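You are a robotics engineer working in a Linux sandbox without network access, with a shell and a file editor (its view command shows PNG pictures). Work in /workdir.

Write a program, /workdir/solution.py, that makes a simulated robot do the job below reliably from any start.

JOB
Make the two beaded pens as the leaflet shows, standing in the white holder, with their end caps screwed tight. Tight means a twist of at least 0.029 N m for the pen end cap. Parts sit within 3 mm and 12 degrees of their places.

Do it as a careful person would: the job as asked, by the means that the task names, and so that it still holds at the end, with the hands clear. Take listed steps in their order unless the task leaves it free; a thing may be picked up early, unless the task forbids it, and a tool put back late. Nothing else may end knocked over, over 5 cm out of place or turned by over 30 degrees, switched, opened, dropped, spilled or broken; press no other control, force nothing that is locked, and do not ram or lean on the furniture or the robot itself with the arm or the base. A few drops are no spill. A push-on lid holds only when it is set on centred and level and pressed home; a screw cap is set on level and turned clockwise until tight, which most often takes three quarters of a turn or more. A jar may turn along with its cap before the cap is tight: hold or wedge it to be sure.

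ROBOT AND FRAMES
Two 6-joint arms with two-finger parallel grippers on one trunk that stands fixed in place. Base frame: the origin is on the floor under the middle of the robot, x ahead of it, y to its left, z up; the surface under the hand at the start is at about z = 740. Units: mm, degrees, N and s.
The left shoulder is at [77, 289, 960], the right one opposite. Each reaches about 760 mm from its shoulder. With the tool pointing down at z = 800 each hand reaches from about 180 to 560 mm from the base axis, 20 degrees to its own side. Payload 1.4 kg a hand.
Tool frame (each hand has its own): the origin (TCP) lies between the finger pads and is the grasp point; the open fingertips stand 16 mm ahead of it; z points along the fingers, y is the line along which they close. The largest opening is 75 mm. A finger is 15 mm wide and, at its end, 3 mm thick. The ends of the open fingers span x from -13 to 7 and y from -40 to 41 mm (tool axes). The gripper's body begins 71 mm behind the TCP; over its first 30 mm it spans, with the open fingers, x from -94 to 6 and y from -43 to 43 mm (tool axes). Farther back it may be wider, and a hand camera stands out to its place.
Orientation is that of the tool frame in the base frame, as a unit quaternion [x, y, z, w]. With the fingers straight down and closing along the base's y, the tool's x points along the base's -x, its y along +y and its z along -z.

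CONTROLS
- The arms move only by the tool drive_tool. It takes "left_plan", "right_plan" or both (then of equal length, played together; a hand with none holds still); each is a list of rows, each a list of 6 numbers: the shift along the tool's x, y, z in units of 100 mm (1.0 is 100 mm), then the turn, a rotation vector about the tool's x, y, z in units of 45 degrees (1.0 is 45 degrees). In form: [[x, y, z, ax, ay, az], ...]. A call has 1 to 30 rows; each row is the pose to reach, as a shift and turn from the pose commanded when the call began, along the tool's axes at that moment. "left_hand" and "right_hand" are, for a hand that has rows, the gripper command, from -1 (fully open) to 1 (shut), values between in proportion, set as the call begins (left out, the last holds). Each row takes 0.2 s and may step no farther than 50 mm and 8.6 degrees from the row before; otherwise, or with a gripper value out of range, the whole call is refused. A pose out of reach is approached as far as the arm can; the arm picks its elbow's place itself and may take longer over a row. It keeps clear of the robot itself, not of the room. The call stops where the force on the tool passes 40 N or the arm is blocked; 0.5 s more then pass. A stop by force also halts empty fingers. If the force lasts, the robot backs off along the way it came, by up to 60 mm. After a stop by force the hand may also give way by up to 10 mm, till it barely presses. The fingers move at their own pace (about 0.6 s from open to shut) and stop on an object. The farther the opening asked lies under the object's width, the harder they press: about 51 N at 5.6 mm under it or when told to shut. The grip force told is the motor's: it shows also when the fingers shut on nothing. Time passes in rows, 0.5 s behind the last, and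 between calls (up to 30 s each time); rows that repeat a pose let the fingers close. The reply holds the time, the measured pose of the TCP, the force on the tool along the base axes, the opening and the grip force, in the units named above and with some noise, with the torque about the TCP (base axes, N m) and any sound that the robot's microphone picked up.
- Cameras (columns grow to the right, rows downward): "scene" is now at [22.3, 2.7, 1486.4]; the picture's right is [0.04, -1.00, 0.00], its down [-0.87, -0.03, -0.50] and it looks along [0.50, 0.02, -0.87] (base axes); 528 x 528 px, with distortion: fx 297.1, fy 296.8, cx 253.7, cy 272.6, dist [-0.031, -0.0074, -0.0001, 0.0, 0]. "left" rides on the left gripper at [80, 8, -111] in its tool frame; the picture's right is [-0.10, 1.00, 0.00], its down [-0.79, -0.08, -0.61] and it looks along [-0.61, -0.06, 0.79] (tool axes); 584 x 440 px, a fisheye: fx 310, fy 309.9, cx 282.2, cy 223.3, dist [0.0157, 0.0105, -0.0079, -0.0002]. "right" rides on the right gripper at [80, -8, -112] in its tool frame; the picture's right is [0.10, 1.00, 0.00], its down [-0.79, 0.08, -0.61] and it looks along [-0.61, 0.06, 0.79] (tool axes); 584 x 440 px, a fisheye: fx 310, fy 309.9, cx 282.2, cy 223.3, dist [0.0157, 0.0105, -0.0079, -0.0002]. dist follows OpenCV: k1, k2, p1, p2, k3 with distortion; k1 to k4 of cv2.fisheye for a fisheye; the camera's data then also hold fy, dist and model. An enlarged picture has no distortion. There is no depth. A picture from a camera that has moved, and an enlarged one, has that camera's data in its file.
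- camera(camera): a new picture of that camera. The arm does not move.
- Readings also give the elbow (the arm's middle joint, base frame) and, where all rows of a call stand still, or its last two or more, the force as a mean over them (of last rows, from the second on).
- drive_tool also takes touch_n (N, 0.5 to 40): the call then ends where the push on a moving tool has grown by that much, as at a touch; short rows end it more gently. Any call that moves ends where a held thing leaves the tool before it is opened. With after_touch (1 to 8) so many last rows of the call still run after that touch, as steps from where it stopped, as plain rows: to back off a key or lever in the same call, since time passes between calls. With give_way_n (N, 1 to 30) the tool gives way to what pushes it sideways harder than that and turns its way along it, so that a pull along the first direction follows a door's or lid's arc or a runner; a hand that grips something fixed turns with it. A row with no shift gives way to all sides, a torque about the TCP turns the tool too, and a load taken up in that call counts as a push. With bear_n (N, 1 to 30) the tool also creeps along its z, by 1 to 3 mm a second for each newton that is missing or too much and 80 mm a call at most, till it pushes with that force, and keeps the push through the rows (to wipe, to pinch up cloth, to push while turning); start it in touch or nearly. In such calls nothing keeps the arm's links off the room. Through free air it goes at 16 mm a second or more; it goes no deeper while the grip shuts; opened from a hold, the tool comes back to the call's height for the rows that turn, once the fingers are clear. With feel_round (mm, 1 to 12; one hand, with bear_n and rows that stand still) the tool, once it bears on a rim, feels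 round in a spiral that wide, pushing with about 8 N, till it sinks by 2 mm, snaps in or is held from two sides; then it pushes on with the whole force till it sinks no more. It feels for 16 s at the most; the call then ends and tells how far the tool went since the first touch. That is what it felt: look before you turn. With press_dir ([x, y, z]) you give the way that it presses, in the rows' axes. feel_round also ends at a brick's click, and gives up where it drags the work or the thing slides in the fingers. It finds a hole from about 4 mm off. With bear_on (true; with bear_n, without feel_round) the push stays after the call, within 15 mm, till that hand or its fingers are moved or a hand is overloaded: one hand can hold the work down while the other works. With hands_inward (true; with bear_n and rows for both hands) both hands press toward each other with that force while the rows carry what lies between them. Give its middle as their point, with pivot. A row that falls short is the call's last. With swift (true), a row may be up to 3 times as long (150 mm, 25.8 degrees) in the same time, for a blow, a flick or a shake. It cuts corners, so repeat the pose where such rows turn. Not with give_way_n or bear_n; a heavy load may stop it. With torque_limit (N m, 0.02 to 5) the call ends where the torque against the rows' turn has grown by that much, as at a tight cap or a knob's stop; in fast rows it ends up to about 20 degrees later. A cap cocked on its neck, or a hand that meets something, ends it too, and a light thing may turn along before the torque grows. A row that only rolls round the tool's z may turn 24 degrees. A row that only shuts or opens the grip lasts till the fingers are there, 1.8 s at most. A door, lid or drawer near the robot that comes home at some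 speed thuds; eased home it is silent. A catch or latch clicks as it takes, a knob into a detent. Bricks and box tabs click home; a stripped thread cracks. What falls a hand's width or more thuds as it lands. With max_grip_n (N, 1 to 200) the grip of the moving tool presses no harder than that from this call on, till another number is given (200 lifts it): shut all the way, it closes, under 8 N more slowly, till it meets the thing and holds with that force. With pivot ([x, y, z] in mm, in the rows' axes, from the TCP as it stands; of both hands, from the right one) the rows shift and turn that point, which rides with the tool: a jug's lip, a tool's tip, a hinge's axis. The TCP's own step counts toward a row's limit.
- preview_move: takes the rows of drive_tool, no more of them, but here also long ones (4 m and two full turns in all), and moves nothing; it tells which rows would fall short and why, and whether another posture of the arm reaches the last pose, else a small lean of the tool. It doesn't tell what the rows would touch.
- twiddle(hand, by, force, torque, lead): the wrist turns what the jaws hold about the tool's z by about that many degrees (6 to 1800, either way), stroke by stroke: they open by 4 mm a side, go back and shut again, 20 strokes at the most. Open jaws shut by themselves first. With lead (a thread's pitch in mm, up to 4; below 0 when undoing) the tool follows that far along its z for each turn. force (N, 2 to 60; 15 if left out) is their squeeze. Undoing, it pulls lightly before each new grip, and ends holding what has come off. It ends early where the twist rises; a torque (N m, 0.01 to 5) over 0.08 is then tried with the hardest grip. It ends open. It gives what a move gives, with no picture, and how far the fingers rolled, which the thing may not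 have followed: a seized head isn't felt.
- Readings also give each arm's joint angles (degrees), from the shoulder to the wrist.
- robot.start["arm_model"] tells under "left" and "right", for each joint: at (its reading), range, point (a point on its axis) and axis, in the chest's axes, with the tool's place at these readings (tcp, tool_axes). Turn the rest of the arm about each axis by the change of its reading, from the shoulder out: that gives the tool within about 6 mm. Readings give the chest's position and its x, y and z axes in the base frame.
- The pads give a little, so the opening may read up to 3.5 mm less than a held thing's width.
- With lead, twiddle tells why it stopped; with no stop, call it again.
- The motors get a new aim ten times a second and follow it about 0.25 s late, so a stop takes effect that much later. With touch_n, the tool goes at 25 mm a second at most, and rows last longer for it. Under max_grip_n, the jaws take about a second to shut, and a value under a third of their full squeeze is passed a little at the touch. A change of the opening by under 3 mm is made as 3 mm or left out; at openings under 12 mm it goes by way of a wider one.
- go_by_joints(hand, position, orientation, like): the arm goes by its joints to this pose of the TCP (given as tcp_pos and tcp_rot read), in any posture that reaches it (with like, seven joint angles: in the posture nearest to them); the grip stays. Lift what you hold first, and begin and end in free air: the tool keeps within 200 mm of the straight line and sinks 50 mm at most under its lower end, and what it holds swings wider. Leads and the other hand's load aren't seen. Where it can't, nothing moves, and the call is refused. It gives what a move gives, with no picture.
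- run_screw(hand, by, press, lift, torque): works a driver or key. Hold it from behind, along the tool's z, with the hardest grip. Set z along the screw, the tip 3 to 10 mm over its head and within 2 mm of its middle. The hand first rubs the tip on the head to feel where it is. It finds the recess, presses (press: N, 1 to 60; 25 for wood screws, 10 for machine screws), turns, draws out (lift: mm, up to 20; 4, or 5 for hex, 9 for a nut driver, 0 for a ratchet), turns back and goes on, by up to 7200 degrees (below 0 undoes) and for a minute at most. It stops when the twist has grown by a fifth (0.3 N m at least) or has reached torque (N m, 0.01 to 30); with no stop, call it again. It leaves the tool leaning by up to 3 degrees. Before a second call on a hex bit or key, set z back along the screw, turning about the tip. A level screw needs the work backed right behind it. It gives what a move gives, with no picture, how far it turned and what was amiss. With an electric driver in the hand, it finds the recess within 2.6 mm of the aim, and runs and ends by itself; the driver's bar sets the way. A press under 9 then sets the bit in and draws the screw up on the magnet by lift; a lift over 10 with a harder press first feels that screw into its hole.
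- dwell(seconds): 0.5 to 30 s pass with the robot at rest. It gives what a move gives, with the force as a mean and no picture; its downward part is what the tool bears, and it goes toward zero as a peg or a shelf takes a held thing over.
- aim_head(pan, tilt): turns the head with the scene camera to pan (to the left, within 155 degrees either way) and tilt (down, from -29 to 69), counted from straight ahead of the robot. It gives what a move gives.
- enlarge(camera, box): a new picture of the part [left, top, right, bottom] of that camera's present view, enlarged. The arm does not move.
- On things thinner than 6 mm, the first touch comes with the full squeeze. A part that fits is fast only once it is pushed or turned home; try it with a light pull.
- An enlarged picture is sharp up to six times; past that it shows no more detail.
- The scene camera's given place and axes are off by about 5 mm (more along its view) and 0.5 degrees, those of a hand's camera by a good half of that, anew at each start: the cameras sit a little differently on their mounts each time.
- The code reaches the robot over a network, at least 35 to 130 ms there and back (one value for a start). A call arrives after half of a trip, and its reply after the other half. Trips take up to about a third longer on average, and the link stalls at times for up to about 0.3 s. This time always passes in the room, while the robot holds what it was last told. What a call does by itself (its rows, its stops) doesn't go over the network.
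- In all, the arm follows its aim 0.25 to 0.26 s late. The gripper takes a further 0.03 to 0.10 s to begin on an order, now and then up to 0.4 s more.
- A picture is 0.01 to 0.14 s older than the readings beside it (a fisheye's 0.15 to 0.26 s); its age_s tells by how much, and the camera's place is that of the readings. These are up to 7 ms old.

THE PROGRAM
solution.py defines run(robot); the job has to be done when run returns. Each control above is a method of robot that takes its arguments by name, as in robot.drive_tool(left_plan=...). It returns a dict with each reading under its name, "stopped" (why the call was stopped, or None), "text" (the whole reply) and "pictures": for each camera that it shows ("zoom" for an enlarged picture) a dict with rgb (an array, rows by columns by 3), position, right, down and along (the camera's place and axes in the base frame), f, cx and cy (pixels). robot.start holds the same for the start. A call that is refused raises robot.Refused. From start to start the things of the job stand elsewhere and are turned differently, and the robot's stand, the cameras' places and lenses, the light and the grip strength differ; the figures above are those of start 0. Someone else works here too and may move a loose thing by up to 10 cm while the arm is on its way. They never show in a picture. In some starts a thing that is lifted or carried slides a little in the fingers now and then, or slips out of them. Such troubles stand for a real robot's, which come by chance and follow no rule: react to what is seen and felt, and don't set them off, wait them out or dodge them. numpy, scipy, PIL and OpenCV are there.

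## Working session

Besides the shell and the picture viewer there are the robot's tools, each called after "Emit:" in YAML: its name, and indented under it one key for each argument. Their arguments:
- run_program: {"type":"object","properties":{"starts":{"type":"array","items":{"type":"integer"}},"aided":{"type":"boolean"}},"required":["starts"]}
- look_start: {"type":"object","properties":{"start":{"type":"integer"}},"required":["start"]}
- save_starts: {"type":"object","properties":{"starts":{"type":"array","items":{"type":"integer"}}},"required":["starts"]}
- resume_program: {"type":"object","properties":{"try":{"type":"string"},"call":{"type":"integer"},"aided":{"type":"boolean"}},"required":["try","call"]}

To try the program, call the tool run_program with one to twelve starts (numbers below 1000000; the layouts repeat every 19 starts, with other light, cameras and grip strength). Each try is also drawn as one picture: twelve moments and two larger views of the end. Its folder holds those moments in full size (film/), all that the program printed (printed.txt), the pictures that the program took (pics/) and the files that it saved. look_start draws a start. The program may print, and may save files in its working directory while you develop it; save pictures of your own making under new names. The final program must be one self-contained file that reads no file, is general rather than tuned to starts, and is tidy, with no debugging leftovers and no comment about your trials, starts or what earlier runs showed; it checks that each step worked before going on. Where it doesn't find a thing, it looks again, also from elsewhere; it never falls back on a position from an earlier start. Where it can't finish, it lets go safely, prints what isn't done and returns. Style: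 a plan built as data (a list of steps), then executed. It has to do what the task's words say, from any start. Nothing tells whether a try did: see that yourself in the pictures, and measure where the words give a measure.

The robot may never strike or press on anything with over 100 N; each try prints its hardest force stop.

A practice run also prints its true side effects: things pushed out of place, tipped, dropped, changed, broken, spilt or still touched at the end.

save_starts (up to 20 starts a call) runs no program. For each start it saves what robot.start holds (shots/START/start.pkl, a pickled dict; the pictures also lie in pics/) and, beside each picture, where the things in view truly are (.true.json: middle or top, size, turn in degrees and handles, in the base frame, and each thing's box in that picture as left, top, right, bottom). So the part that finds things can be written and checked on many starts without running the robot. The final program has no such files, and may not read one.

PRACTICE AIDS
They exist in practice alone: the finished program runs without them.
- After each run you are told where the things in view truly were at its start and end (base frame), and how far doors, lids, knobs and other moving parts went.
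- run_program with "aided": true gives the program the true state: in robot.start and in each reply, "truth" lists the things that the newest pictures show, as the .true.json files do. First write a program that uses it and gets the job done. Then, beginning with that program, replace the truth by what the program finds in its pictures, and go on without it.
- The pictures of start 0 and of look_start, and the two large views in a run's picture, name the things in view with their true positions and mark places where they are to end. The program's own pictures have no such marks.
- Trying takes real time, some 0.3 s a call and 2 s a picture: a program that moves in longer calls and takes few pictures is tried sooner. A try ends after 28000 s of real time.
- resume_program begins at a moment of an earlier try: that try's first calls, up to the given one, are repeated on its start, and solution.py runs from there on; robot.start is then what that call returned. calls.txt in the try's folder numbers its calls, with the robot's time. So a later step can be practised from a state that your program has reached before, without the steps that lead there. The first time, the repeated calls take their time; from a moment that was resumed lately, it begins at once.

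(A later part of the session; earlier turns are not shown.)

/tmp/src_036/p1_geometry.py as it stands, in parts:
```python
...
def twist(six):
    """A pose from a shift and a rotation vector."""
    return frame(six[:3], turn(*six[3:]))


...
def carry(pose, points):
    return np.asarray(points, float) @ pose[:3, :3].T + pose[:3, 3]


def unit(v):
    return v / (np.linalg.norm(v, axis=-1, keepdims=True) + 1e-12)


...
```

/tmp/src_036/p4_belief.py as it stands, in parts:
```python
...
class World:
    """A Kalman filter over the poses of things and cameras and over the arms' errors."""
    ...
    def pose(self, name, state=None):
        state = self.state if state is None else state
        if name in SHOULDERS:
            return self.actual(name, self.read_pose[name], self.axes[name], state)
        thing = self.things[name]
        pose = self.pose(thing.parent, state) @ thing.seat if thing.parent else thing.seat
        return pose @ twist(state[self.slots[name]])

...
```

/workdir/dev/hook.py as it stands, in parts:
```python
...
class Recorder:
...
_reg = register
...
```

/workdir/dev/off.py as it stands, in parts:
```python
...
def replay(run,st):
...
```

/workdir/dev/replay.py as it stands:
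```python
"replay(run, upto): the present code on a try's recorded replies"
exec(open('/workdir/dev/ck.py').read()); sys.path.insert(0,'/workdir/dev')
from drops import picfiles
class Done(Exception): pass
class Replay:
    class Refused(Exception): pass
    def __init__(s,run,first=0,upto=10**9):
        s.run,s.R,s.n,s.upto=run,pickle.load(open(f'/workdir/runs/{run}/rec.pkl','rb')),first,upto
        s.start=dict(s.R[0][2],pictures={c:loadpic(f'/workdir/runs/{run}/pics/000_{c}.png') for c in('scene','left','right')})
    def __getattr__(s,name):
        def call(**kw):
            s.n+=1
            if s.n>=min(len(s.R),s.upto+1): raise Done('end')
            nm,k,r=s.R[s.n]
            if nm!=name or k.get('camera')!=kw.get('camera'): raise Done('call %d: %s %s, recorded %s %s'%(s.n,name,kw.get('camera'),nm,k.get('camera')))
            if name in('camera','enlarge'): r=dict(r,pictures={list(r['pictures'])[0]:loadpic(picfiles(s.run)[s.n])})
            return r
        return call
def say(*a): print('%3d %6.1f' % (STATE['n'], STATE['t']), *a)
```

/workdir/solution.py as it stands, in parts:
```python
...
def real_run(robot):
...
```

View /tmp/m0.png

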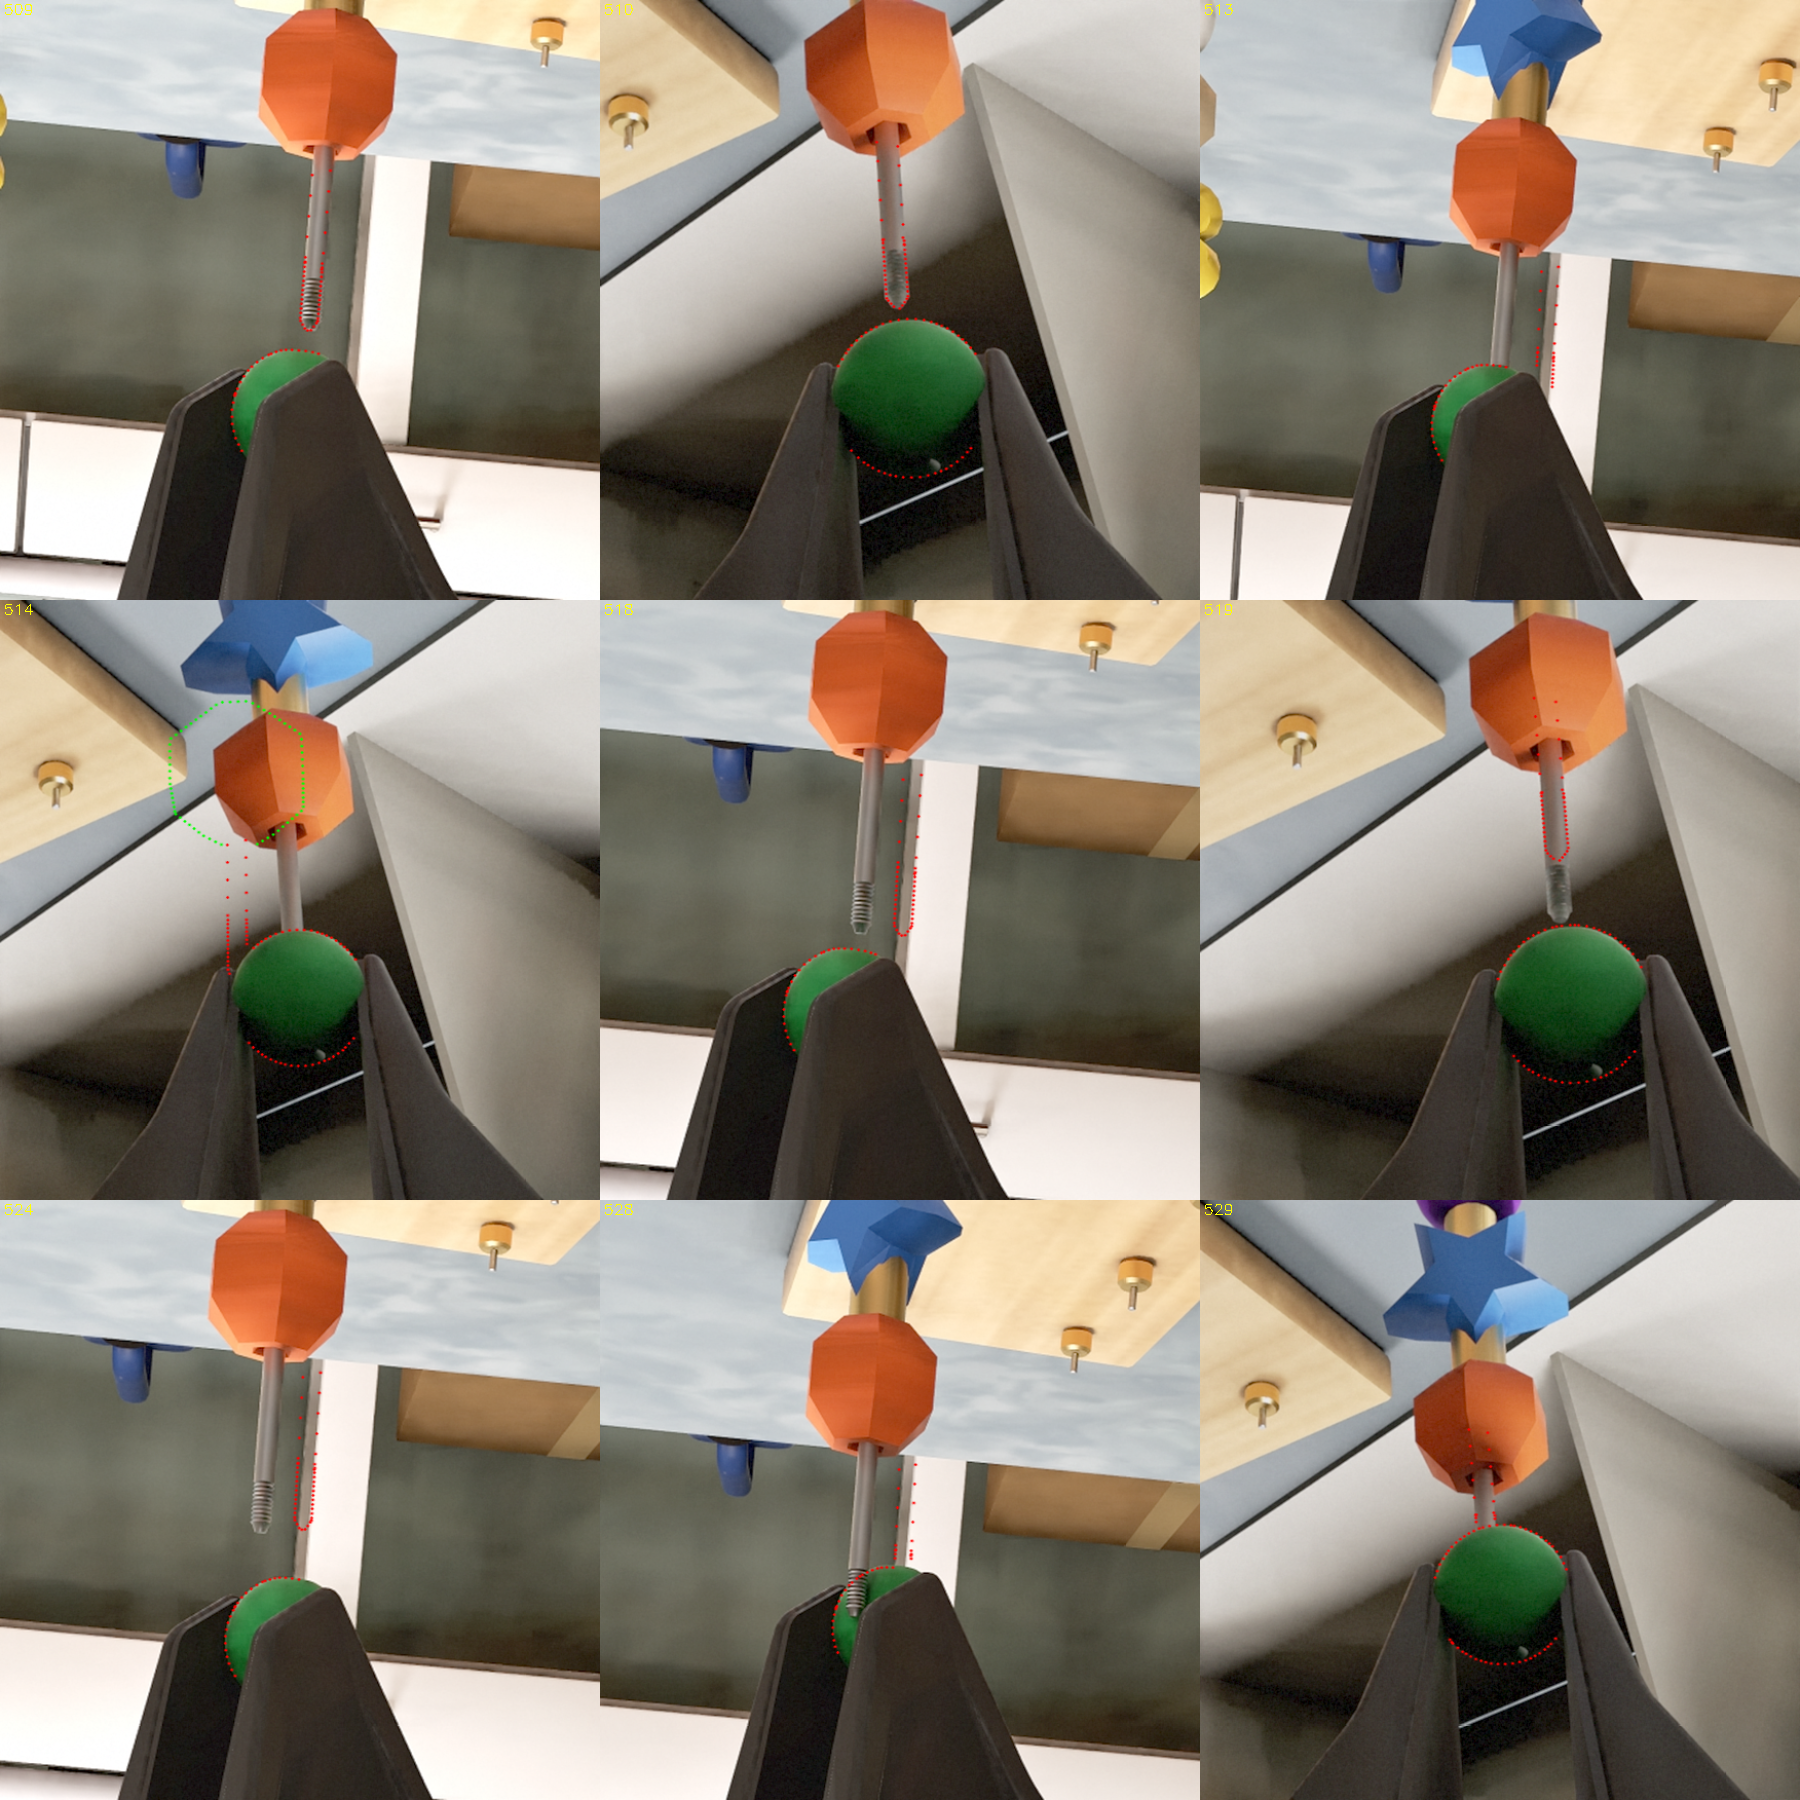

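```bash
cd /workdir; cat dev/ck.py | head -30; cat > dev/twostart.py <<'EOF'
"twostart.py RUN... -> where a narrow search ends elsewhere than the wide one"
import sys; A=sys.argv[1:]
exec(open('/workdir/dev/replay.py').read())
def say(*a): pass
STATE['draw']=False; checkpoint=lambda *a:None
_s=search; SC=[1.0]
def search(o,pose,root,rng,painted): return _s(o,pose,root*SC[0],rng,painted)
CUR={}
_f=World.fit
def fit(W,v,name,*a,**k):
    CUR['n']=name; return _f(W,v,name,*a,**k)
World.fit=fit
_r=register; rng2=np.random.default_rng(1)
def register(view,pose,cov,solids,screens,rng,painted=True):
    r=_r(view,pose,cov,solids,screens,rng,painted); m=r[0]@np.linalg.solve(cov,r[0]); CUR['all']=CUR.get('all',0)+1
    if m>1.5:
        CUR['two']=CUR.get('two',0)+1
        SC[0]=0.35; q=_reg(view,pose,cov,solids,screens,rng2,painted); SC[0]=1.0; mq=q[0]@np.linalg.solve(cov,q[0])
        P=np.vstack([s.points for s in solids if s.paint]); a,b=[carry(pose@twist(x[0]),P) for x in (r,q)]
        d=np.linalg.norm(np.cross(a-b,unit(a)),axis=1).max()
        if d>1 and max(r[2],q[2])>0.42:
            print(run[-3:],STATE['n'],view.camera,CUR['n'],'' if painted else 'plain','wide %.2f m2 %.1f | narrow %.2f m2 %.1f | d %.1f'%(r[2],m,q[2],mq,d),'NARROW' if q[2]-min(mq/30,.4)>r[2]-min(m/30,.4) else '',flush=True)
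    return r
for run in A:
    STATE['n']=0; t=time.time()
    try: real_run(Recorder(Replay(run)))
    except Done as e: print('END',e)
    print('#',run,CUR.get('all'),CUR.get('two'),'%.0f s'%(time.time()-t),flush=True); CUR.clear(); REC.clear()
EOF
(OMP_NUM_THREADS=1 python3 dev/twostart.py 036_start157 036_start146 036_start150 036_start152 036_start158 036_start160 > /tmp/t1.txt 2>&1 &  OMP_NUM_THREADS=1 python3 dev/twostart.py 036_start147 036_start148 036_start151 036_start156 036_start159 036_start162 > /tmp/t2.txt 2>&1 &) ; sleep 400; cat /tmp/t1.txt /tmp/t2.txt
```

```text
"offline: load(run,n) -> Maker restored from a checkpoint"
import os,sys,glob,json
os.makedirs('/tmp/fake',exist_ok=True); os.chdir('/tmp/fake')
for f in sorted(glob.glob('/workdir/src/p*.py')): exec(compile(open(f).read().replace('\ndef run(robot):','\ndef real_run(robot):'),f,'exec'),globals())
exec(open('/workdir/dev/hook.py').read()); STATE['draw']=False
_o=open('/workdir/dev/off.py').read(); exec(_o[_o.index('def loadpic'):_o.index('def overlay')]); exec(_o[_o.index('def sheet'):_o.index('_reg=')])
def load(run,n=None):
    class R: start={}
    f=sorted(glob.glob(f'/workdir/runs/{run}/ck_*.pkl'))[-1] if n is None else f'/workdir/runs/{run}/ck_{n:03d}.pkl'
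    m=restore(R,open(f,'rb').read())
    if 'backdrop' in m.world.things: m.world.things['backdrop'].solids=backdrop(m.world)[1]
    return m
def pic(run,n,cam):
    return View(cam,loadpic(sorted(glob.glob(f'/workdir/runs/{run}/pics/*.png'))[n] if n<0 else glob.glob(f'/workdir/runs/{run}/pics/{n:03d}_*.png')[0]))
def wire(W,v,names,im=None):
    im=(v.rgb**.5*255).astype(np.uint8).copy() if im is None else im; cam=v.camera+' camera'
    for n in names:
        pose=inverse(W.pose(cam))@W.pose(n)
        for s in W.solids(n):
            rim,_=s.rim(inverse(pose)[:3,3],1.5)
            for q in v.pixels(carry(pose,rim)):
                if np.abs(q).max()<3000: cv2.circle(im,tuple(int(round(a*16)) for a in q),12,(255,0,0),-1,cv2.LINE_AA,4)
    return im
157 23 left rest  wide 0.71 m2 1.7 | narrow 0.72 m2 0.6 | d 1.9 NARROW
157 24 left pink pen  wide 0.79 m2 2.7 | narrow 0.79 m2 0.2 | d 3.8 NARROW
157 45 left pink pen  wide 0.97 m2 3.4 | narrow 0.86 m2 0.9 | d 4.2 
157 83 right pink pen  wide 0.84 m2 15.0 | narrow 0.94 m2 0.2 | d 4.9 NARROW
157 83 left pink pen  wide 1.00 m2 6.4 | narrow 0.45 m2 0.4 | d 2.5 
157 89 right pink pen  wide 0.85 m2 3.1 | narrow 0.84 m2 0.6 | d 1.9 NARROW
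thread / white round / pink pen: the white round is not where it was
157 123 scene white round  wide 0.55 m2 8.6 | narrow 0.34 m2 0.5 | d 7.9 NARROW
157 123 scene white round  wide 0.44 m2 3.8 | narrow 0.44 m2 1.6 | d 3.2 NARROW
157 123 scene white round  wide 0.52 m2 15.1 | narrow 0.35 m2 0.8 | d 15.4 NARROW
157 123 scene white round  wide 0.00 m2 9.6 | narrow 0.50 m2 2.2 | d 8.9 NARROW
157 123 scene white round  wide 0.57 m2 13.2 | narrow 0.27 m2 0.1 | d 12.5 NARROW
157 126 left rest  wide 0.47 m2 4.6 | narrow 0.29 m2 0.1 | d 8.1 
157 131 left rest  wide 0.56 m2 3.2 | narrow 0.62 m2 0.7 | d 7.1 NARROW
157 131 left rest  wide 0.00 m2 1.5 | narrow 0.55 m2 1.7 | d 2.4 NARROW
157 136 scene rest  wide 0.71 m2 2.8 | narrow 0.56 m2 0.3 | d 5.0 
157 142 left rest  wide 0.59 m2 9.3 | narrow 0.45 m2 1.7 | d 14.9 NARROW
157 142 left rest  wide 0.55 m2 3.1 | narrow 0.43 m2 1.0 | d 7.2 
157 142 left rest  wide 0.56 m2 9.2 | narrow 0.51 m2 0.8 | d 13.6 NARROW
157 149 left rest  wide 0.69 m2 3.1 | narrow 0.69 m2 2.0 | d 1.5 NARROW
157 152 left rest  wide 0.59 m2 9.1 | narrow 0.65 m2 1.2 | d 13.3 NARROW
157 152 left rest  wide 0.42 m2 10.0 | narrow 0.36 m2 1.5 | d 7.2 NARROW
thread / white round / pink pen: the white round is not to be found
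157 169 scene holder  wide 0.51 m2 6.5 | narrow 0.50 m2 3.2 | d 3.1 NARROW
157 169 scene holder  wide 0.47 m2 8.9 | narrow 0.47 m2 0.8 | d 8.5 NARROW
157 169 scene holder  wide 0.46 m2 9.1 | narrow 0.33 m2 0.3 | d 11.1 NARROW
157 171 left holder  wide 0.42 m2 2.8 | narrow 0.43 m2 1.3 | d 4.0 NARROW
157 171 left holder  wide 0.00 m2 5.5 | narrow 0.55 m2 1.3 | d 5.5 NARROW
157 173 scene holder  wide 0.20 m2 1.9 | narrow 0.50 m2 0.3 | d 5.2 NARROW
157 173 scene holder  wide 0.63 m2 3.7 | narrow 0.65 m2 0.4 | d 5.1 NARROW
157 179 left rest  wide 0.00 m2 8.2 | narrow 0.57 m2 0.9 | d 7.4 NARROW
157 179 left rest  wide 0.00 m2 16.3 | narrow 0.57 m2 0.3 | d 12.4 NARROW
157 179 left rest  wide 0.49 m2 8.7 | narrow 0.38 m2 0.8 | d 13.6 NARROW
157 179 left rest  wide 0.00 m2 8.9 | narrow 0.57 m2 2.8 | d 5.1 NARROW
157 179 left rest  wide 0.47 m2 4.1 | narrow 0.39 m2 1.6 | d 11.2 NARROW
157 181 left rest  wide 0.00 m2 15.0 | narrow 0.62 m2 0.2 | d 12.0 NARROW
157 181 left rest  wide 0.48 m2 10.5 | narrow 0.52 m2 1.6 | d 8.2 NARROW
157 181 left rest  wide 0.65 m2 4.9 | narrow 0.41 m2 2.0 | d 6.6 
157 181 left rest  wide 0.53 m2 4.8 | narrow 0.53 m2 2.2 | d 10.2 NARROW
thread / white round / pink pen: the white round is not to be found
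157 195 scene holder  wide 0.36 m2 7.2 | narrow 0.57 m2 3.6 | d 2.9 NARROW
157 195 scene holder  wide 0.61 m2 9.1 | narrow 0.25 m2 0.9 | d 8.2 
157 195 scene holder  wide 0.46 m2 5.9 | narrow 0.22 m2 0.8 | d 8.6 
157 195 scene holder  wide 0.52 m2 18.7 | narrow 0.31 m2 0.3 | d 15.8 NARROW
157 203 scene rest  wide 0.59 m2 4.0 | narrow 0.35 m2 0.2 | d 6.0 
157 209 left rest  wide 0.00 m2 7.8 | narrow 0.58 m2 2.5 | d 9.6 NARROW
157 209 left rest  wide 0.48 m2 2.3 | narrow 0.42 m2 1.6 | d 5.5 
157 209 left rest  wide 0.50 m2 13.4 | narrow 0.32 m2 0.2 | d 11.3 NARROW
157 209 left rest  wide 0.80 m2 10.2 | narrow 0.69 m2 2.9 | d 8.0 NARROW
157 214 left holder  wide 0.00 m2 17.7 | narrow 0.50 m2 1.2 | d 18.0 NARROW
157 214 left holder  wide 0.59 m2 6.2 | narrow 0.55 m2 4.0 | d 15.4 NARROW
157 214 left holder  wide 0.42 m2 9.4 | narrow 0.46 m2 0.7 | d 10.5 NARROW
157 214 left holder  wide 0.37 m2 1.7 | narrow 0.43 m2 1.1 | d 8.2 NARROW
thread / white round / pink pen: the white round is not to be found
157 228 scene holder  wide 0.43 m2 8.8 | narrow 0.28 m2 0.8 | d 12.5 NARROW
157 228 scene holder  wide 0.72 m2 11.3 | narrow 0.40 m2 0.5 | d 11.7 NARROW
157 234 left rest  wide 0.47 m2 6.3 | narrow 0.55 m2 1.0 | d 5.9 NARROW
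157 234 left rest  wide 0.54 m2 9.6 | narrow 0.52 m2 3.2 | d 14.3 NARROW
157 236 scene rest  wide 0.50 m2 3.5 | narrow 0.29 m2 1.2 | d 4.3 
157 236 scene rest  wide 0.62 m2 1.8 | narrow 0.40 m2 0.3 | d 4.3 
157 242 left rest  wide 0.62 m2 2.7 | narrow 0.42 m2 2.2 | d 1.9 
157 242 left rest  wide 0.00 m2 11.0 | narrow 0.53 m2 2.5 | d 16.0 NARROW
157 242 left rest  wide 0.45 m2 2.2 | narrow 0.37 m2 1.6 | d 1.0 
157 242 left rest  wide 0.72 m2 10.6 | narrow 0.34 m2 0.6 | d 13.4 
157 242 left rest  wide 0.52 m2 5.2 | narrow 0.32 m2 2.8 | d 3.5 
157 242 left rest  wide 0.53 m2 13.6 | narrow 0.42 m2 0.2 | d 13.5 NARROW
157 244 left rest  wide 0.63 m2 3.0 | narrow 0.64 m2 2.3 | d 2.3 NARROW
157 252 left holder  wide 0.00 m2 15.6 | narrow 0.71 m2 2.4 | d 19.0 NARROW
157 252 left holder  wide 0.59 m2 7.9 | narrow 0.47 m2 1.9 | d 14.7 NARROW
157 252 left holder  wide 0.41 m2 9.7 | narrow 0.52 m2 1.1 | d 11.9 NARROW
thread / white round / pink pen: the white round is not to be found
157 266 scene holder  wide 0.48 m2 10.5 | narrow 0.29 m2 0.3 | d 11.3 NARROW
157 266 scene holder  wide 0.55 m2 13.2 | narrow 0.41 m2 0.4 | d 13.8 NARROW
157 266 scene holder  wide 0.41 m2 13.7 | narrow 0.48 m2 3.6 | d 8.8 NARROW
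157 266 scene holder  wide 0.52 m2 13.7 | narrow 0.29 m2 0.2 | d 12.7 NARROW
157 268 left holder  wide 0.50 m2 3.4 | narrow 0.54 m2 0.9 | d 3.9 NARROW
157 270 scene holder  wide 0.45 m2 3.6 | narrow 0.37 m2 1.0 | d 5.7 NARROW
157 270 scene holder  wide 0.68 m2 2.0 | narrow 0.34 m2 0.6 | d 3.1 
157 276 left rest  wide 0.63 m2 3.5 | narrow 0.38 m2 1.7 | d 6.0 
157 276 left rest  wide 0.50 m2 4.0 | narrow 0.52 m2 3.0 | d 3.0 NARROW
157 276 left rest  wide 0.54 m2 12.6 | narrow 0.41 m2 0.2 | d 13.1 NARROW
157 276 left rest  wide 0.42 m2 6.1 | narrow 0.39 m2 1.5 | d 12.9 NARROW
157 283 left holder  wide 0.41 m2 3.4 | narrow 0.48 m2 1.4 | d 6.5 NARROW
157 283 left holder  wide 0.00 m2 16.2 | narrow 0.71 m2 1.5 | d 18.6 NARROW
157 283 left holder  wide 0.59 m2 3.0 | narrow 0.47 m2 0.7 | d 4.9 
157 283 left holder  wide 0.45 m2 9.6 | narrow 0.49 m2 1.1 | d 11.4 NARROW
157 283 left holder  wide 0.41 m2 7.9 | narrow 0.44 m2 0.1 | d 9.1 NARROW
thread / white round / pink pen: the white round is not to be found
Not done: thread / white round / pink pen; thread / beige faceted / pink pen; thread / yellow flower / pink pen; thread / pink round / pink pen; thread / left cap / pink pen; tighten / left cap / pink pen; stand_pen / teal pen; thread / purple round / teal pen; thread / blue star / teal pen; thread / orange faceted / teal pen; thread / green round / teal pen; thread / right cap / teal pen; tighten / right cap / teal pen; withdraw
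# 036_start157 417 179 145 s
146 346 left teal pen  wide 0.79 m2 5.1 | narrow 0.95 m2 0.2 | d 3.7 NARROW
146 352 left teal pen  wide 0.90 m2 1.8 | narrow 0.78 m2 1.6 | d 4.0 
146 452 left teal pen  wide 0.77 m2 3.0 | narrow 0.81 m2 0.9 | d 2.7 NARROW
146 479 left teal pen  wide 0.80 m2 2.4 | narrow 0.82 m2 0.5 | d 3.9 NARROW
Both pens are made.
# 036_start146 360 35 91 s
150 23 left rest  wide 0.84 m2 7.3 | narrow 0.73 m2 2.9 | d 2.1 NARROW
150 40 scene pink pen  wide 0.83 m2 2.1 | narrow 0.75 m2 1.4 | d 2.0 
150 134 right left  wide 0.88 m2 2.4 | narrow 0.76 m2 0.5 | d 3.0 
150 146 left pink pen  wide 1.00 m2 1.9 | narrow 1.00 m2 0.9 | d 1.1 NARROW
150 189 left pink pen  wide 0.00 m2 5.2 | narrow 0.80 m2 0.0 | d 2.4 NARROW
150 225 right pink pen  wide 0.64 m2 2.2 | narrow 0.50 m2 0.4 | d 1.3 
150 483 left teal pen  wide 0.97 m2 3.6 | narrow 0.95 m2 0.2 | d 3.6 NARROW
150 515 left teal pen  wide 0.95 m2 2.6 | narrow 0.91 m2 0.3 | d 3.5 NARROW
150 562 right teal pen  wide 0.85 m2 4.7 | narrow 0.91 m2 0.8 | d 3.5 NARROW
Both pens are made.
# 036_start150 371 40 105 s
152 23 left rest  wide 0.69 m2 7.9 | narrow 0.73 m2 3.0 | d 3.3 NARROW
152 146 left pink pen  wide 0.90 m2 10.9 | narrow 0.88 m2 1.6 | d 2.4 NARROW
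152 157 left pink pen  wide 0.95 m2 2.9 | narrow 0.88 m2 0.1 | d 1.9 NARROW
152 173 left pink pen  wide 0.94 m2 1.8 | narrow 0.95 m2 0.3 | d 1.0 NARROW
152 177 left pink pen  wide 0.93 m2 2.3 | narrow 0.95 m2 0.4 | d 1.2 NARROW
152 184 right pink pen  wide 0.84 m2 5.5 | narrow 0.75 m2 0.7 | d 3.1 NARROW
152 201 left pink pen  wide 0.94 m2 5.4 | narrow 0.77 m2 2.3 | d 4.9 
152 201 left right  wide 0.78 m2 4.4 | narrow 0.53 m2 1.1 | d 3.1 
152 205 right pink pen  wide 1.00 m2 8.6 | narrow 0.47 m2 2.0 | d 2.3 
152 256 left pink pen  wide 0.96 m2 3.3 | narrow 0.93 m2 0.8 | d 4.0 NARROW
152 263 left pink pen  wide 0.73 m2 5.5 | narrow 0.61 m2 2.4 | d 1.1 
152 279 right pink pen  wide 0.83 m2 1.9 | narrow 0.78 m2 0.7 | d 1.5 
147 38 right pink pen  wide 0.93 m2 4.7 | narrow 0.68 m2 2.3 | d 3.4 
147 205 right left cap  wide 0.67 m2 3.0 | narrow 1.00 m2 0.9 | d 3.6 NARROW
147 205 right left cap plain wide 0.67 m2 3.0 | narrow 1.00 m2 0.9 | d 3.6 NARROW
147 205 left pink pen  wide 0.79 m2 1.8 | narrow 0.81 m2 1.2 | d 1.6 NARROW
147 205 left left cap  wide 0.97 m2 7.6 | narrow 0.29 m2 0.6 | d 3.6 
147 406 right purple round  wide 0.17 m2 17.8 | narrow 0.99 m2 0.1 | d 5.3 NARROW
147 514 right teal pen  wide 0.49 m2 1.9 | narrow 0.90 m2 0.1 | d 6.3 NARROW
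147 514 left teal pen  wide 0.71 m2 10.4 | narrow 0.10 m2 0.3 | d 6.0 
147 514 left orange faceted  wide 0.63 m2 22.1 | narrow 0.15 m2 0.4 | d 5.7 
147 514 left orange faceted plain wide 0.65 m2 23.0 | narrow 0.20 m2 1.5 | d 4.4 
147 516 left teal pen  wide 0.68 m2 10.3 | narrow 0.40 m2 2.3 | d 4.2 
147 516 left orange faceted  wide 0.62 m2 12.4 | narrow 0.15 m2 0.5 | d 5.0 
147 516 left orange faceted plain wide 0.57 m2 12.5 | narrow 0.22 m2 0.7 | d 4.5 NARROW
147 519 left teal pen  wide 0.78 m2 4.1 | narrow 0.87 m2 2.2 | d 2.1 NARROW
147 525 left teal pen  wide 0.72 m2 3.2 | narrow 0.80 m2 0.2 | d 1.7 NARROW
147 533 right teal pen  wide 0.88 m2 3.0 | narrow 0.65 m2 1.6 | d 1.3 
thread / green round / teal pen: the green round is not where it was
147 559 left green round  wide 0.85 m2 6.0 | narrow 0.11 m2 0.7 | d 6.7 
147 562 left holder  wide 0.00 m2 5.2 | narrow 0.62 m2 1.1 | d 2.5 NARROW
thread / green round / teal pen: the green round is not to be found
thread / green round / teal pen: the green round is not to be found
thread / green round / teal pen: the green round is not to be found
147 625 left holder  wide 0.75 m2 9.4 | narrow 0.03 m2 0.0 | d 10.9 
147 628 left holder  wide 0.00 m2 30.5 | narrow 0.86 m2 1.5 | d 3.4 NARROW
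thread / green round / teal pen: the green round is not to be found
147 649 left holder  wide 0.80 m2 8.3 | narrow 0.08 m2 0.1 | d 10.4 
thread / green round / teal pen: the green round is not to be found
Not done: thread / green round / teal pen; thread / right cap / teal pen; tighten / right cap / teal pen; withdraw
# 036_start147 631 54 139 s
148 130 left pink pen  wide 0.94 m2 2.0 | narrow 0.92 m2 0.6 | d 4.1 NARROW
148 141 right yellow flower plain wide 0.48 m2 3.7 | narrow 0.35 m2 0.8 | d 2.6 
148 198 left pink pen  wide 0.94 m2 4.0 | narrow 0.93 m2 1.5 | d 4.1 NARROW
148 429 left teal pen  wide 0.87 m2 2.5 | narrow 0.88 m2 1.0 | d 1.4 NARROW
148 543 right teal pen  wide 0.76 m2 5.5 | narrow 0.88 m2 0.7 | d 3.5 NARROW
148 549 left teal pen  wide 0.84 m2 2.9 | narrow 0.68 m2 0.1 | d 4.0 
Both pens are made.
# 036_start148 393 44 91 s
151 20 left rest  wide 0.59 m2 1.9 | narrow 0.60 m2 1.8 | d 1.8 NARROW
151 27 left pink pen  wide 0.84 m2 2.0 | narrow 0.88 m2 1.2 | d 1.0 NARROW
151 38 left pink pen  wide 0.74 m2 2.3 | narrow 0.77 m2 0.7 | d 3.3 NARROW
151 39 right pink pen  wide 0.94 m2 8.3 | narrow 0.64 m2 3.3 | d 4.9 
151 40 left pink pen  wide 0.93 m2 10.6 | narrow 0.69 m2 1.0 | d 3.2 NARROW
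151 42 right pink pen  wide 0.93 m2 2.6 | narrow 0.82 m2 2.0 | d 1.5 
151 80 right white round  wide 0.65 m2 4.3 | narrow 0.00 m2 0.2 | d 4.9 
151 80 right white round plain wide 0.65 m2 4.4 | narrow 0.00 m2 0.4 | d 5.2 
151 80 left white round  wide 1.00 m2 10.5 | narrow 0.66 m2 3.5 | d 1.5 
151 94 right white round  wide 0.75 m2 17.5 | narrow 0.00 m2 1.6 | d 5.7 
151 117 left right  wide 0.66 m2 3.7 | narrow 0.63 m2 2.0 | d 3.8 NARROW
151 186 left right  wide 0.79 m2 2.9 | narrow 0.67 m2 1.0 | d 3.2 
151 215 right left cap  wide 0.58 m2 11.3 | narrow 0.83 m2 0.6 | d 5.8 NARROW
151 215 right left cap plain wide 0.58 m2 11.3 | narrow 0.89 m2 0.7 | d 5.8 NARROW
151 222 right left cap  wide 0.00 m2 4.6 | narrow 0.82 m2 0.1 | d 2.4 NARROW
151 222 right left cap plain wide 0.00 m2 3.9 | narrow 0.82 m2 0.1 | d 2.4 NARROW
151 477 left teal pen  wide 0.95 m2 3.6 | narrow 0.83 m2 0.8 | d 4.5 
151 538 right teal pen  wide 0.98 m2 3.0 | narrow 0.92 m2 0.5 | d 3.5 NARROW
151 543 right teal pen  wide 0.71 m2 3.6 | narrow 0.62 m2 0.8 | d 2.4 
151 549 left right cap  wide 0.93 m2 1.8 | narrow 0.90 m2 1.1 | d 2.3 
151 556 right teal pen  wide 0.80 m2 6.6 | narrow 0.80 m2 2.9 | d 3.1 NARROW
151 732 left teal pen  wide 0.69 m2 2.9 | narrow 0.64 m2 1.2 | d 2.4 NARROW
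Both pens are made.
# 036_start151 382 54 106 s
156 179 right pink round  wide 0.14 m2 2.9 | narrow 0.94 m2 0.3 | d 3.4 NARROW
156 186 right pink round  wide 0.31 m2 11.2 | narrow 0.61 m2 0.1 | d 4.2 NARROW
156 190 left pink pen  wide 0.83 m2 2.7 | narrow 0.85 m2 0.5 | d 3.5 NARROW
156 197 left pink pen  wide 0.90 m2 1.8 | narrow 0.82 m2 0.4 | d 1.1 
156 227 right left cap  wide 0.87 m2 2.1 | narrow 0.94 m2 1.1 | d 2.8 NARROW
END call 232: drive_tool None, recorded enlarge right
# 036_start156 149 29 29 s
159 122 left yellow flower plain wide 0.73 m2 2.5 | narrow 0.29 m2 0.3 | d 2.0 
```

```bash
cd /workdir; pkill -f twostart; grep -c . /tmp/t1.txt; grep -n "heard" runs/03[356]_*/log.txt | sed 's/play \(left\|right\) [0-9]* .*heard/\1 heard/' | cut -c1-120; cat src/p7_search.py
```

```text
126
runs/033_start125/log.txt:972:587  813.1 right heard: thud
runs/035_start138/log.txt:251:153  180.5 right heard: thud
runs/035_start140/log.txt:853:541  806.0 left heard: thud | stops so far: 1 | stopped in row 12 (left hand): the held th
runs/036_start147/log.txt:871:532  760.1 left heard: thud, thud


# ---------------------------------------------------------------- searching the table

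WORK_AREA = ((180, 780), (-480, 540))
CELL = 3.0
CELLS = np.stack(np.meshgrid(*(np.arange(*ends, CELL) for ends in WORK_AREA), indexing="ij"), axis=2)
AXES = unit(np.random.default_rng(0).standard_normal((6000, 3)))


def from_above(view, camera_pose, image, height):
    """An image of the view as it lies on a level plane, in cells over the work area."""
    px = view.pixels(carry(inverse(camera_pose), np.pad(CELLS, ((0, 0), (0, 0), (0, 1)), constant_values=height)))
    return sample(image, px) * view.shows(px, 0)


def marks(world, name):
    """Points in a piece of furniture's axes, each with a paint and how much it speaks for or against it."""
    top, *others = world.bodies([other for other in world.things if name in world.lineage(other)], name)
    x, y, z = top.points.max(0)
    rim = [(a, b) for a in np.linspace(-1, 1, 5) for b in np.linspace(-1, 1, 5) if max(abs(a), abs(b)) == 1]
    points = [((a * (x + 7 * side), b * (y + 7 * side), z), top.paint, -side / len(rim))
              for a, b in rim for side in (-1, 1)]
    spots = {(*solid.middle.round(), solid.paint) for solid in others if solid.paint not in (None, "metal")}
    for *middle, paint in spots:
        share = 1 / sum(other[3] == paint for other in spots) / len({other[3] for other in spots})
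        points += [(middle, paint, share)] + [(middle + turn(z=yaw)[0] * 20, paint, -share / 8)
                                              for yaw in range(0, 360, 45)]
    return points


def sweep(view, camera_pose, points, count=3, apart=60, near=None):
    """The poses on the table at which such marks suit the view best; near keeps them within a move of a point."""
    @functools.cache
    def plane(paint, height):
        return from_above(view, camera_pose, np.minimum(view.likeness(paint), 1.3), TABLE + height)

    yaws = np.arange(0, 360, 4)
    scores = np.array([sum(weight * np.roll(plane(paint, round(point[2])),
                                            -np.rint(rot[:2] @ point / CELL).astype(int), (0, 1))
                           for point, paint, weight in points) for rot in (turn(z=yaw) for yaw in yaws)])
    best, poses = scores.max(0), []
    if near is not None:
        best[np.linalg.norm(CELLS - near[:2], axis=2) > 140] = -np.inf
    for _ in range(count):
        i, j = np.unravel_index(best.argmax(), best.shape)
        poses.append(frame((*CELLS[i, j], TABLE), turn(z=yaws[scores[:, i, j].argmax()])))
        best[np.linalg.norm(CELLS - CELLS[i, j], axis=2) < apart] = -np.inf
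    return poses


def loose_marks(name):
    """Marks for a pen's barrel along x, or for a part, that lies on the table."""
    def ring(radius, paint, weight):
        return [(turn(z=yaw) @ (radius, 0, 7), paint, weight / 12) for yaw in range(0, 360, 30)]

    if name in PENS_AT_REST:
        return [(np.array([x, y, 7]), name.split()[0], 2 if y == 0 else -1) for x in range(-28, 29, 7) for y in (-15, 0, 15)]
    paint = PARTS[name].solids[0].paint
    return ring(5.5, "edge", 1) + ring(15, "edge", -0.6) if paint == "metal" else ring(3, paint, 1) + ring(18, paint, -1)


def loose_places(world, view, name):
    """Where a view suggests a loose pen or part, best first, leaving out what is known to be something else."""
    camera_pose = world.pose(view.camera + " camera")
    bodies = world.bodies([other for other in [*world.things, *SHOULDERS] if other != name], None)
    supports = [world.bodies([other], None)[1] for other in FURNITURE]
    for pose in sweep(view, camera_pose, loose_marks(name), 40, 12):
        ray = np.linspace(camera_pose[:3, 3], pose[:3, 3] + 7 * UP, 900)
        touches = np.min([solid.distance(ray) for solid in supports], axis=0) < 7
        place = ray[touches.argmax() if touches.any() else -1]
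        if not any(solid.covers(ray[0], place[None], 2 * (solid.radius < 20), behind=solid.radius < 20)[0] for solid in bodies):
            yield frame(place, pose[:3, :3])


def bulk(name):
    """The middle of a part, or of a pen's barrel, in its own axes."""
    return (PARTS[name].height / 2 if name in PARTS else 44) * UP


def first_guesses(name, place, step):
    """How a pen or a part may rest at a place, about step degrees apart: a score, its bulk's pose and a covariance."""
    if name in PENS_AT_REST:
        turns, depth, lean = [place[:3, :3] @ turn(z=yaw) @ turn(y=90) for yaw in (0, 180)], 8, 6
    else:
        turns, depth, lean = [turn(z=yaw) @ turn(x=tilt) for tilt in ((0, 52, 90) if PARTS[name].faces > 2 else (0, 90))
                              for yaw in range(0, 360, step) if tilt or PARTS[name].faces or not yaw], 3.5, 2
    cov = np.diag(np.square((3.5, 3.5, depth, lean, lean, 12)))
    return [(0, frame(place[:3, 3], rot), axes.T @ cov @ axes)
            for rot in turns[:1 if name.endswith("round") else None] for axes in [np.kron(np.eye(2), rot)]]


def refined(world, view, name, guesses):
    """Fit such guesses about a loose thing to a view, and add to their scores; best first."""
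    camera, fits = view.camera + " camera", []
    back, solids = inverse(world.pose(camera)), [solid.placed(frame(-bulk(name))) for solid in world.solids(name)]
    screens = world.bodies([other for other in [*world.things, *SHOULDERS] if other != name], camera)
    for score, pose, cov in guesses:
        delta, info, found = register(view, back @ pose, cov, solids, screens, world.rng)
        pose = pose @ twist(delta)
        cov = np.linalg.inv(np.linalg.inv(cov) + info) + np.diag(np.square((2.5, 2.5, 2.5, 1.5, 1.5, 1.5)))
        fits.append((score, found, len(Outline(view, back @ pose, solids, screens).points), pose, cov))
    longest = max(fit[2] for fit in fits) + 1
    return sorted([(score + (found - 0.5) * length / longest, *rest) for score, found, length, *rest in fits],
                  key=lambda guess: -guess[0])


def trace_swing(world, view, name):
    """Search a view for a held pen's barrel, over the ways in which it may have swung and slid between the pads."""
    hand = world.things[name].parent
    tool = inverse(world.pose(view.camera + " camera")) @ world.pose(hand)
    held = inverse(world.pose(hand)) @ world.pose(name)
    seats = [swivel(GRASP, (0, swing, 0)) @ held @ frame(-slide * UP)
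             for swing in range(-120, 121, 3) for slide in range(-20, 61, 4)]
    like = cv2.GaussianBlur(view.likeness(name.split()[0]), (0, 0), 3 * view.focal[0] / np.linalg.norm(tool[:3, 3]))
    barrels = np.array([carry(tool @ seat, np.outer(range(16, 73, 8), UP)) for seat in seats])
    world.put(name, hand, seats[sample(like, view.pixels(barrels)).mean(1).argmax()], (0.4, 0.4, 0.4, 0.7, 0.7, 0.7))
    world.shake(name, 4, 4)


def bore_evidence(world, view, middle):
    """For each of the AXES through a round bead, how much darker its mouth looks than the bead round about."""
    camera_pose = world.pose(view.camera + " camera")
    sight = camera_pose[:3, 3] - middle
    facing = AXES @ unit(sight)
    ends = AXES * np.sign(facing)[:, None]
    side = unit(np.cross(ends, sight))
    shade = cv2.GaussianBlur(np.log(view.hsv[..., 2] + 0.04), (0, 0), 0.6 * view.focal[0] / np.linalg.norm(sight))
    around = [6.6 * ends + 3.5 * (np.cos(a) * side + np.sin(a) * np.cross(ends, side)) for a in np.arange(8) * np.pi / 4]
    mouth, *ring = sample(shade, view.pixels(carry(inverse(camera_pose), middle + np.array([6.2 * ends, *around]))))
    return np.maximum(np.sort(ring, axis=0)[1] - mouth - 0.1, -0.3) * np.clip(3 * np.abs(facing) - 0.6, 0, 1)


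def bore_axis(evidence):
    """The axis that the evidence points to; a bead that stands nearly upright stands on its end."""
    likely = AXES[evidence >= evidence.max() - 0.25 * abs(evidence.max())]
    axis = unit((likely * np.sign(likely @ AXES[evidence.argmax()])[:, None]).mean(0))
    return UP if abs(axis[2]) > 0.96 else axis * np.copysign(1, axis[2])


def backdrop(world):
    """A wall just behind the work, which stands for the leaflets and whatever else is there."""
    along = world.point("left board") - world.point("right board")
    pose = frame(TABLE * UP, turn(z=heading(along) - 90))
    far = max(carry(inverse(pose) @ world.pose(name), world.solids(name)[0].points)[:, 0].max() for name in FURNITURE)
    return pose, [block((far + 45, far + 300), (-1200, 1200), (0, 265))]
```

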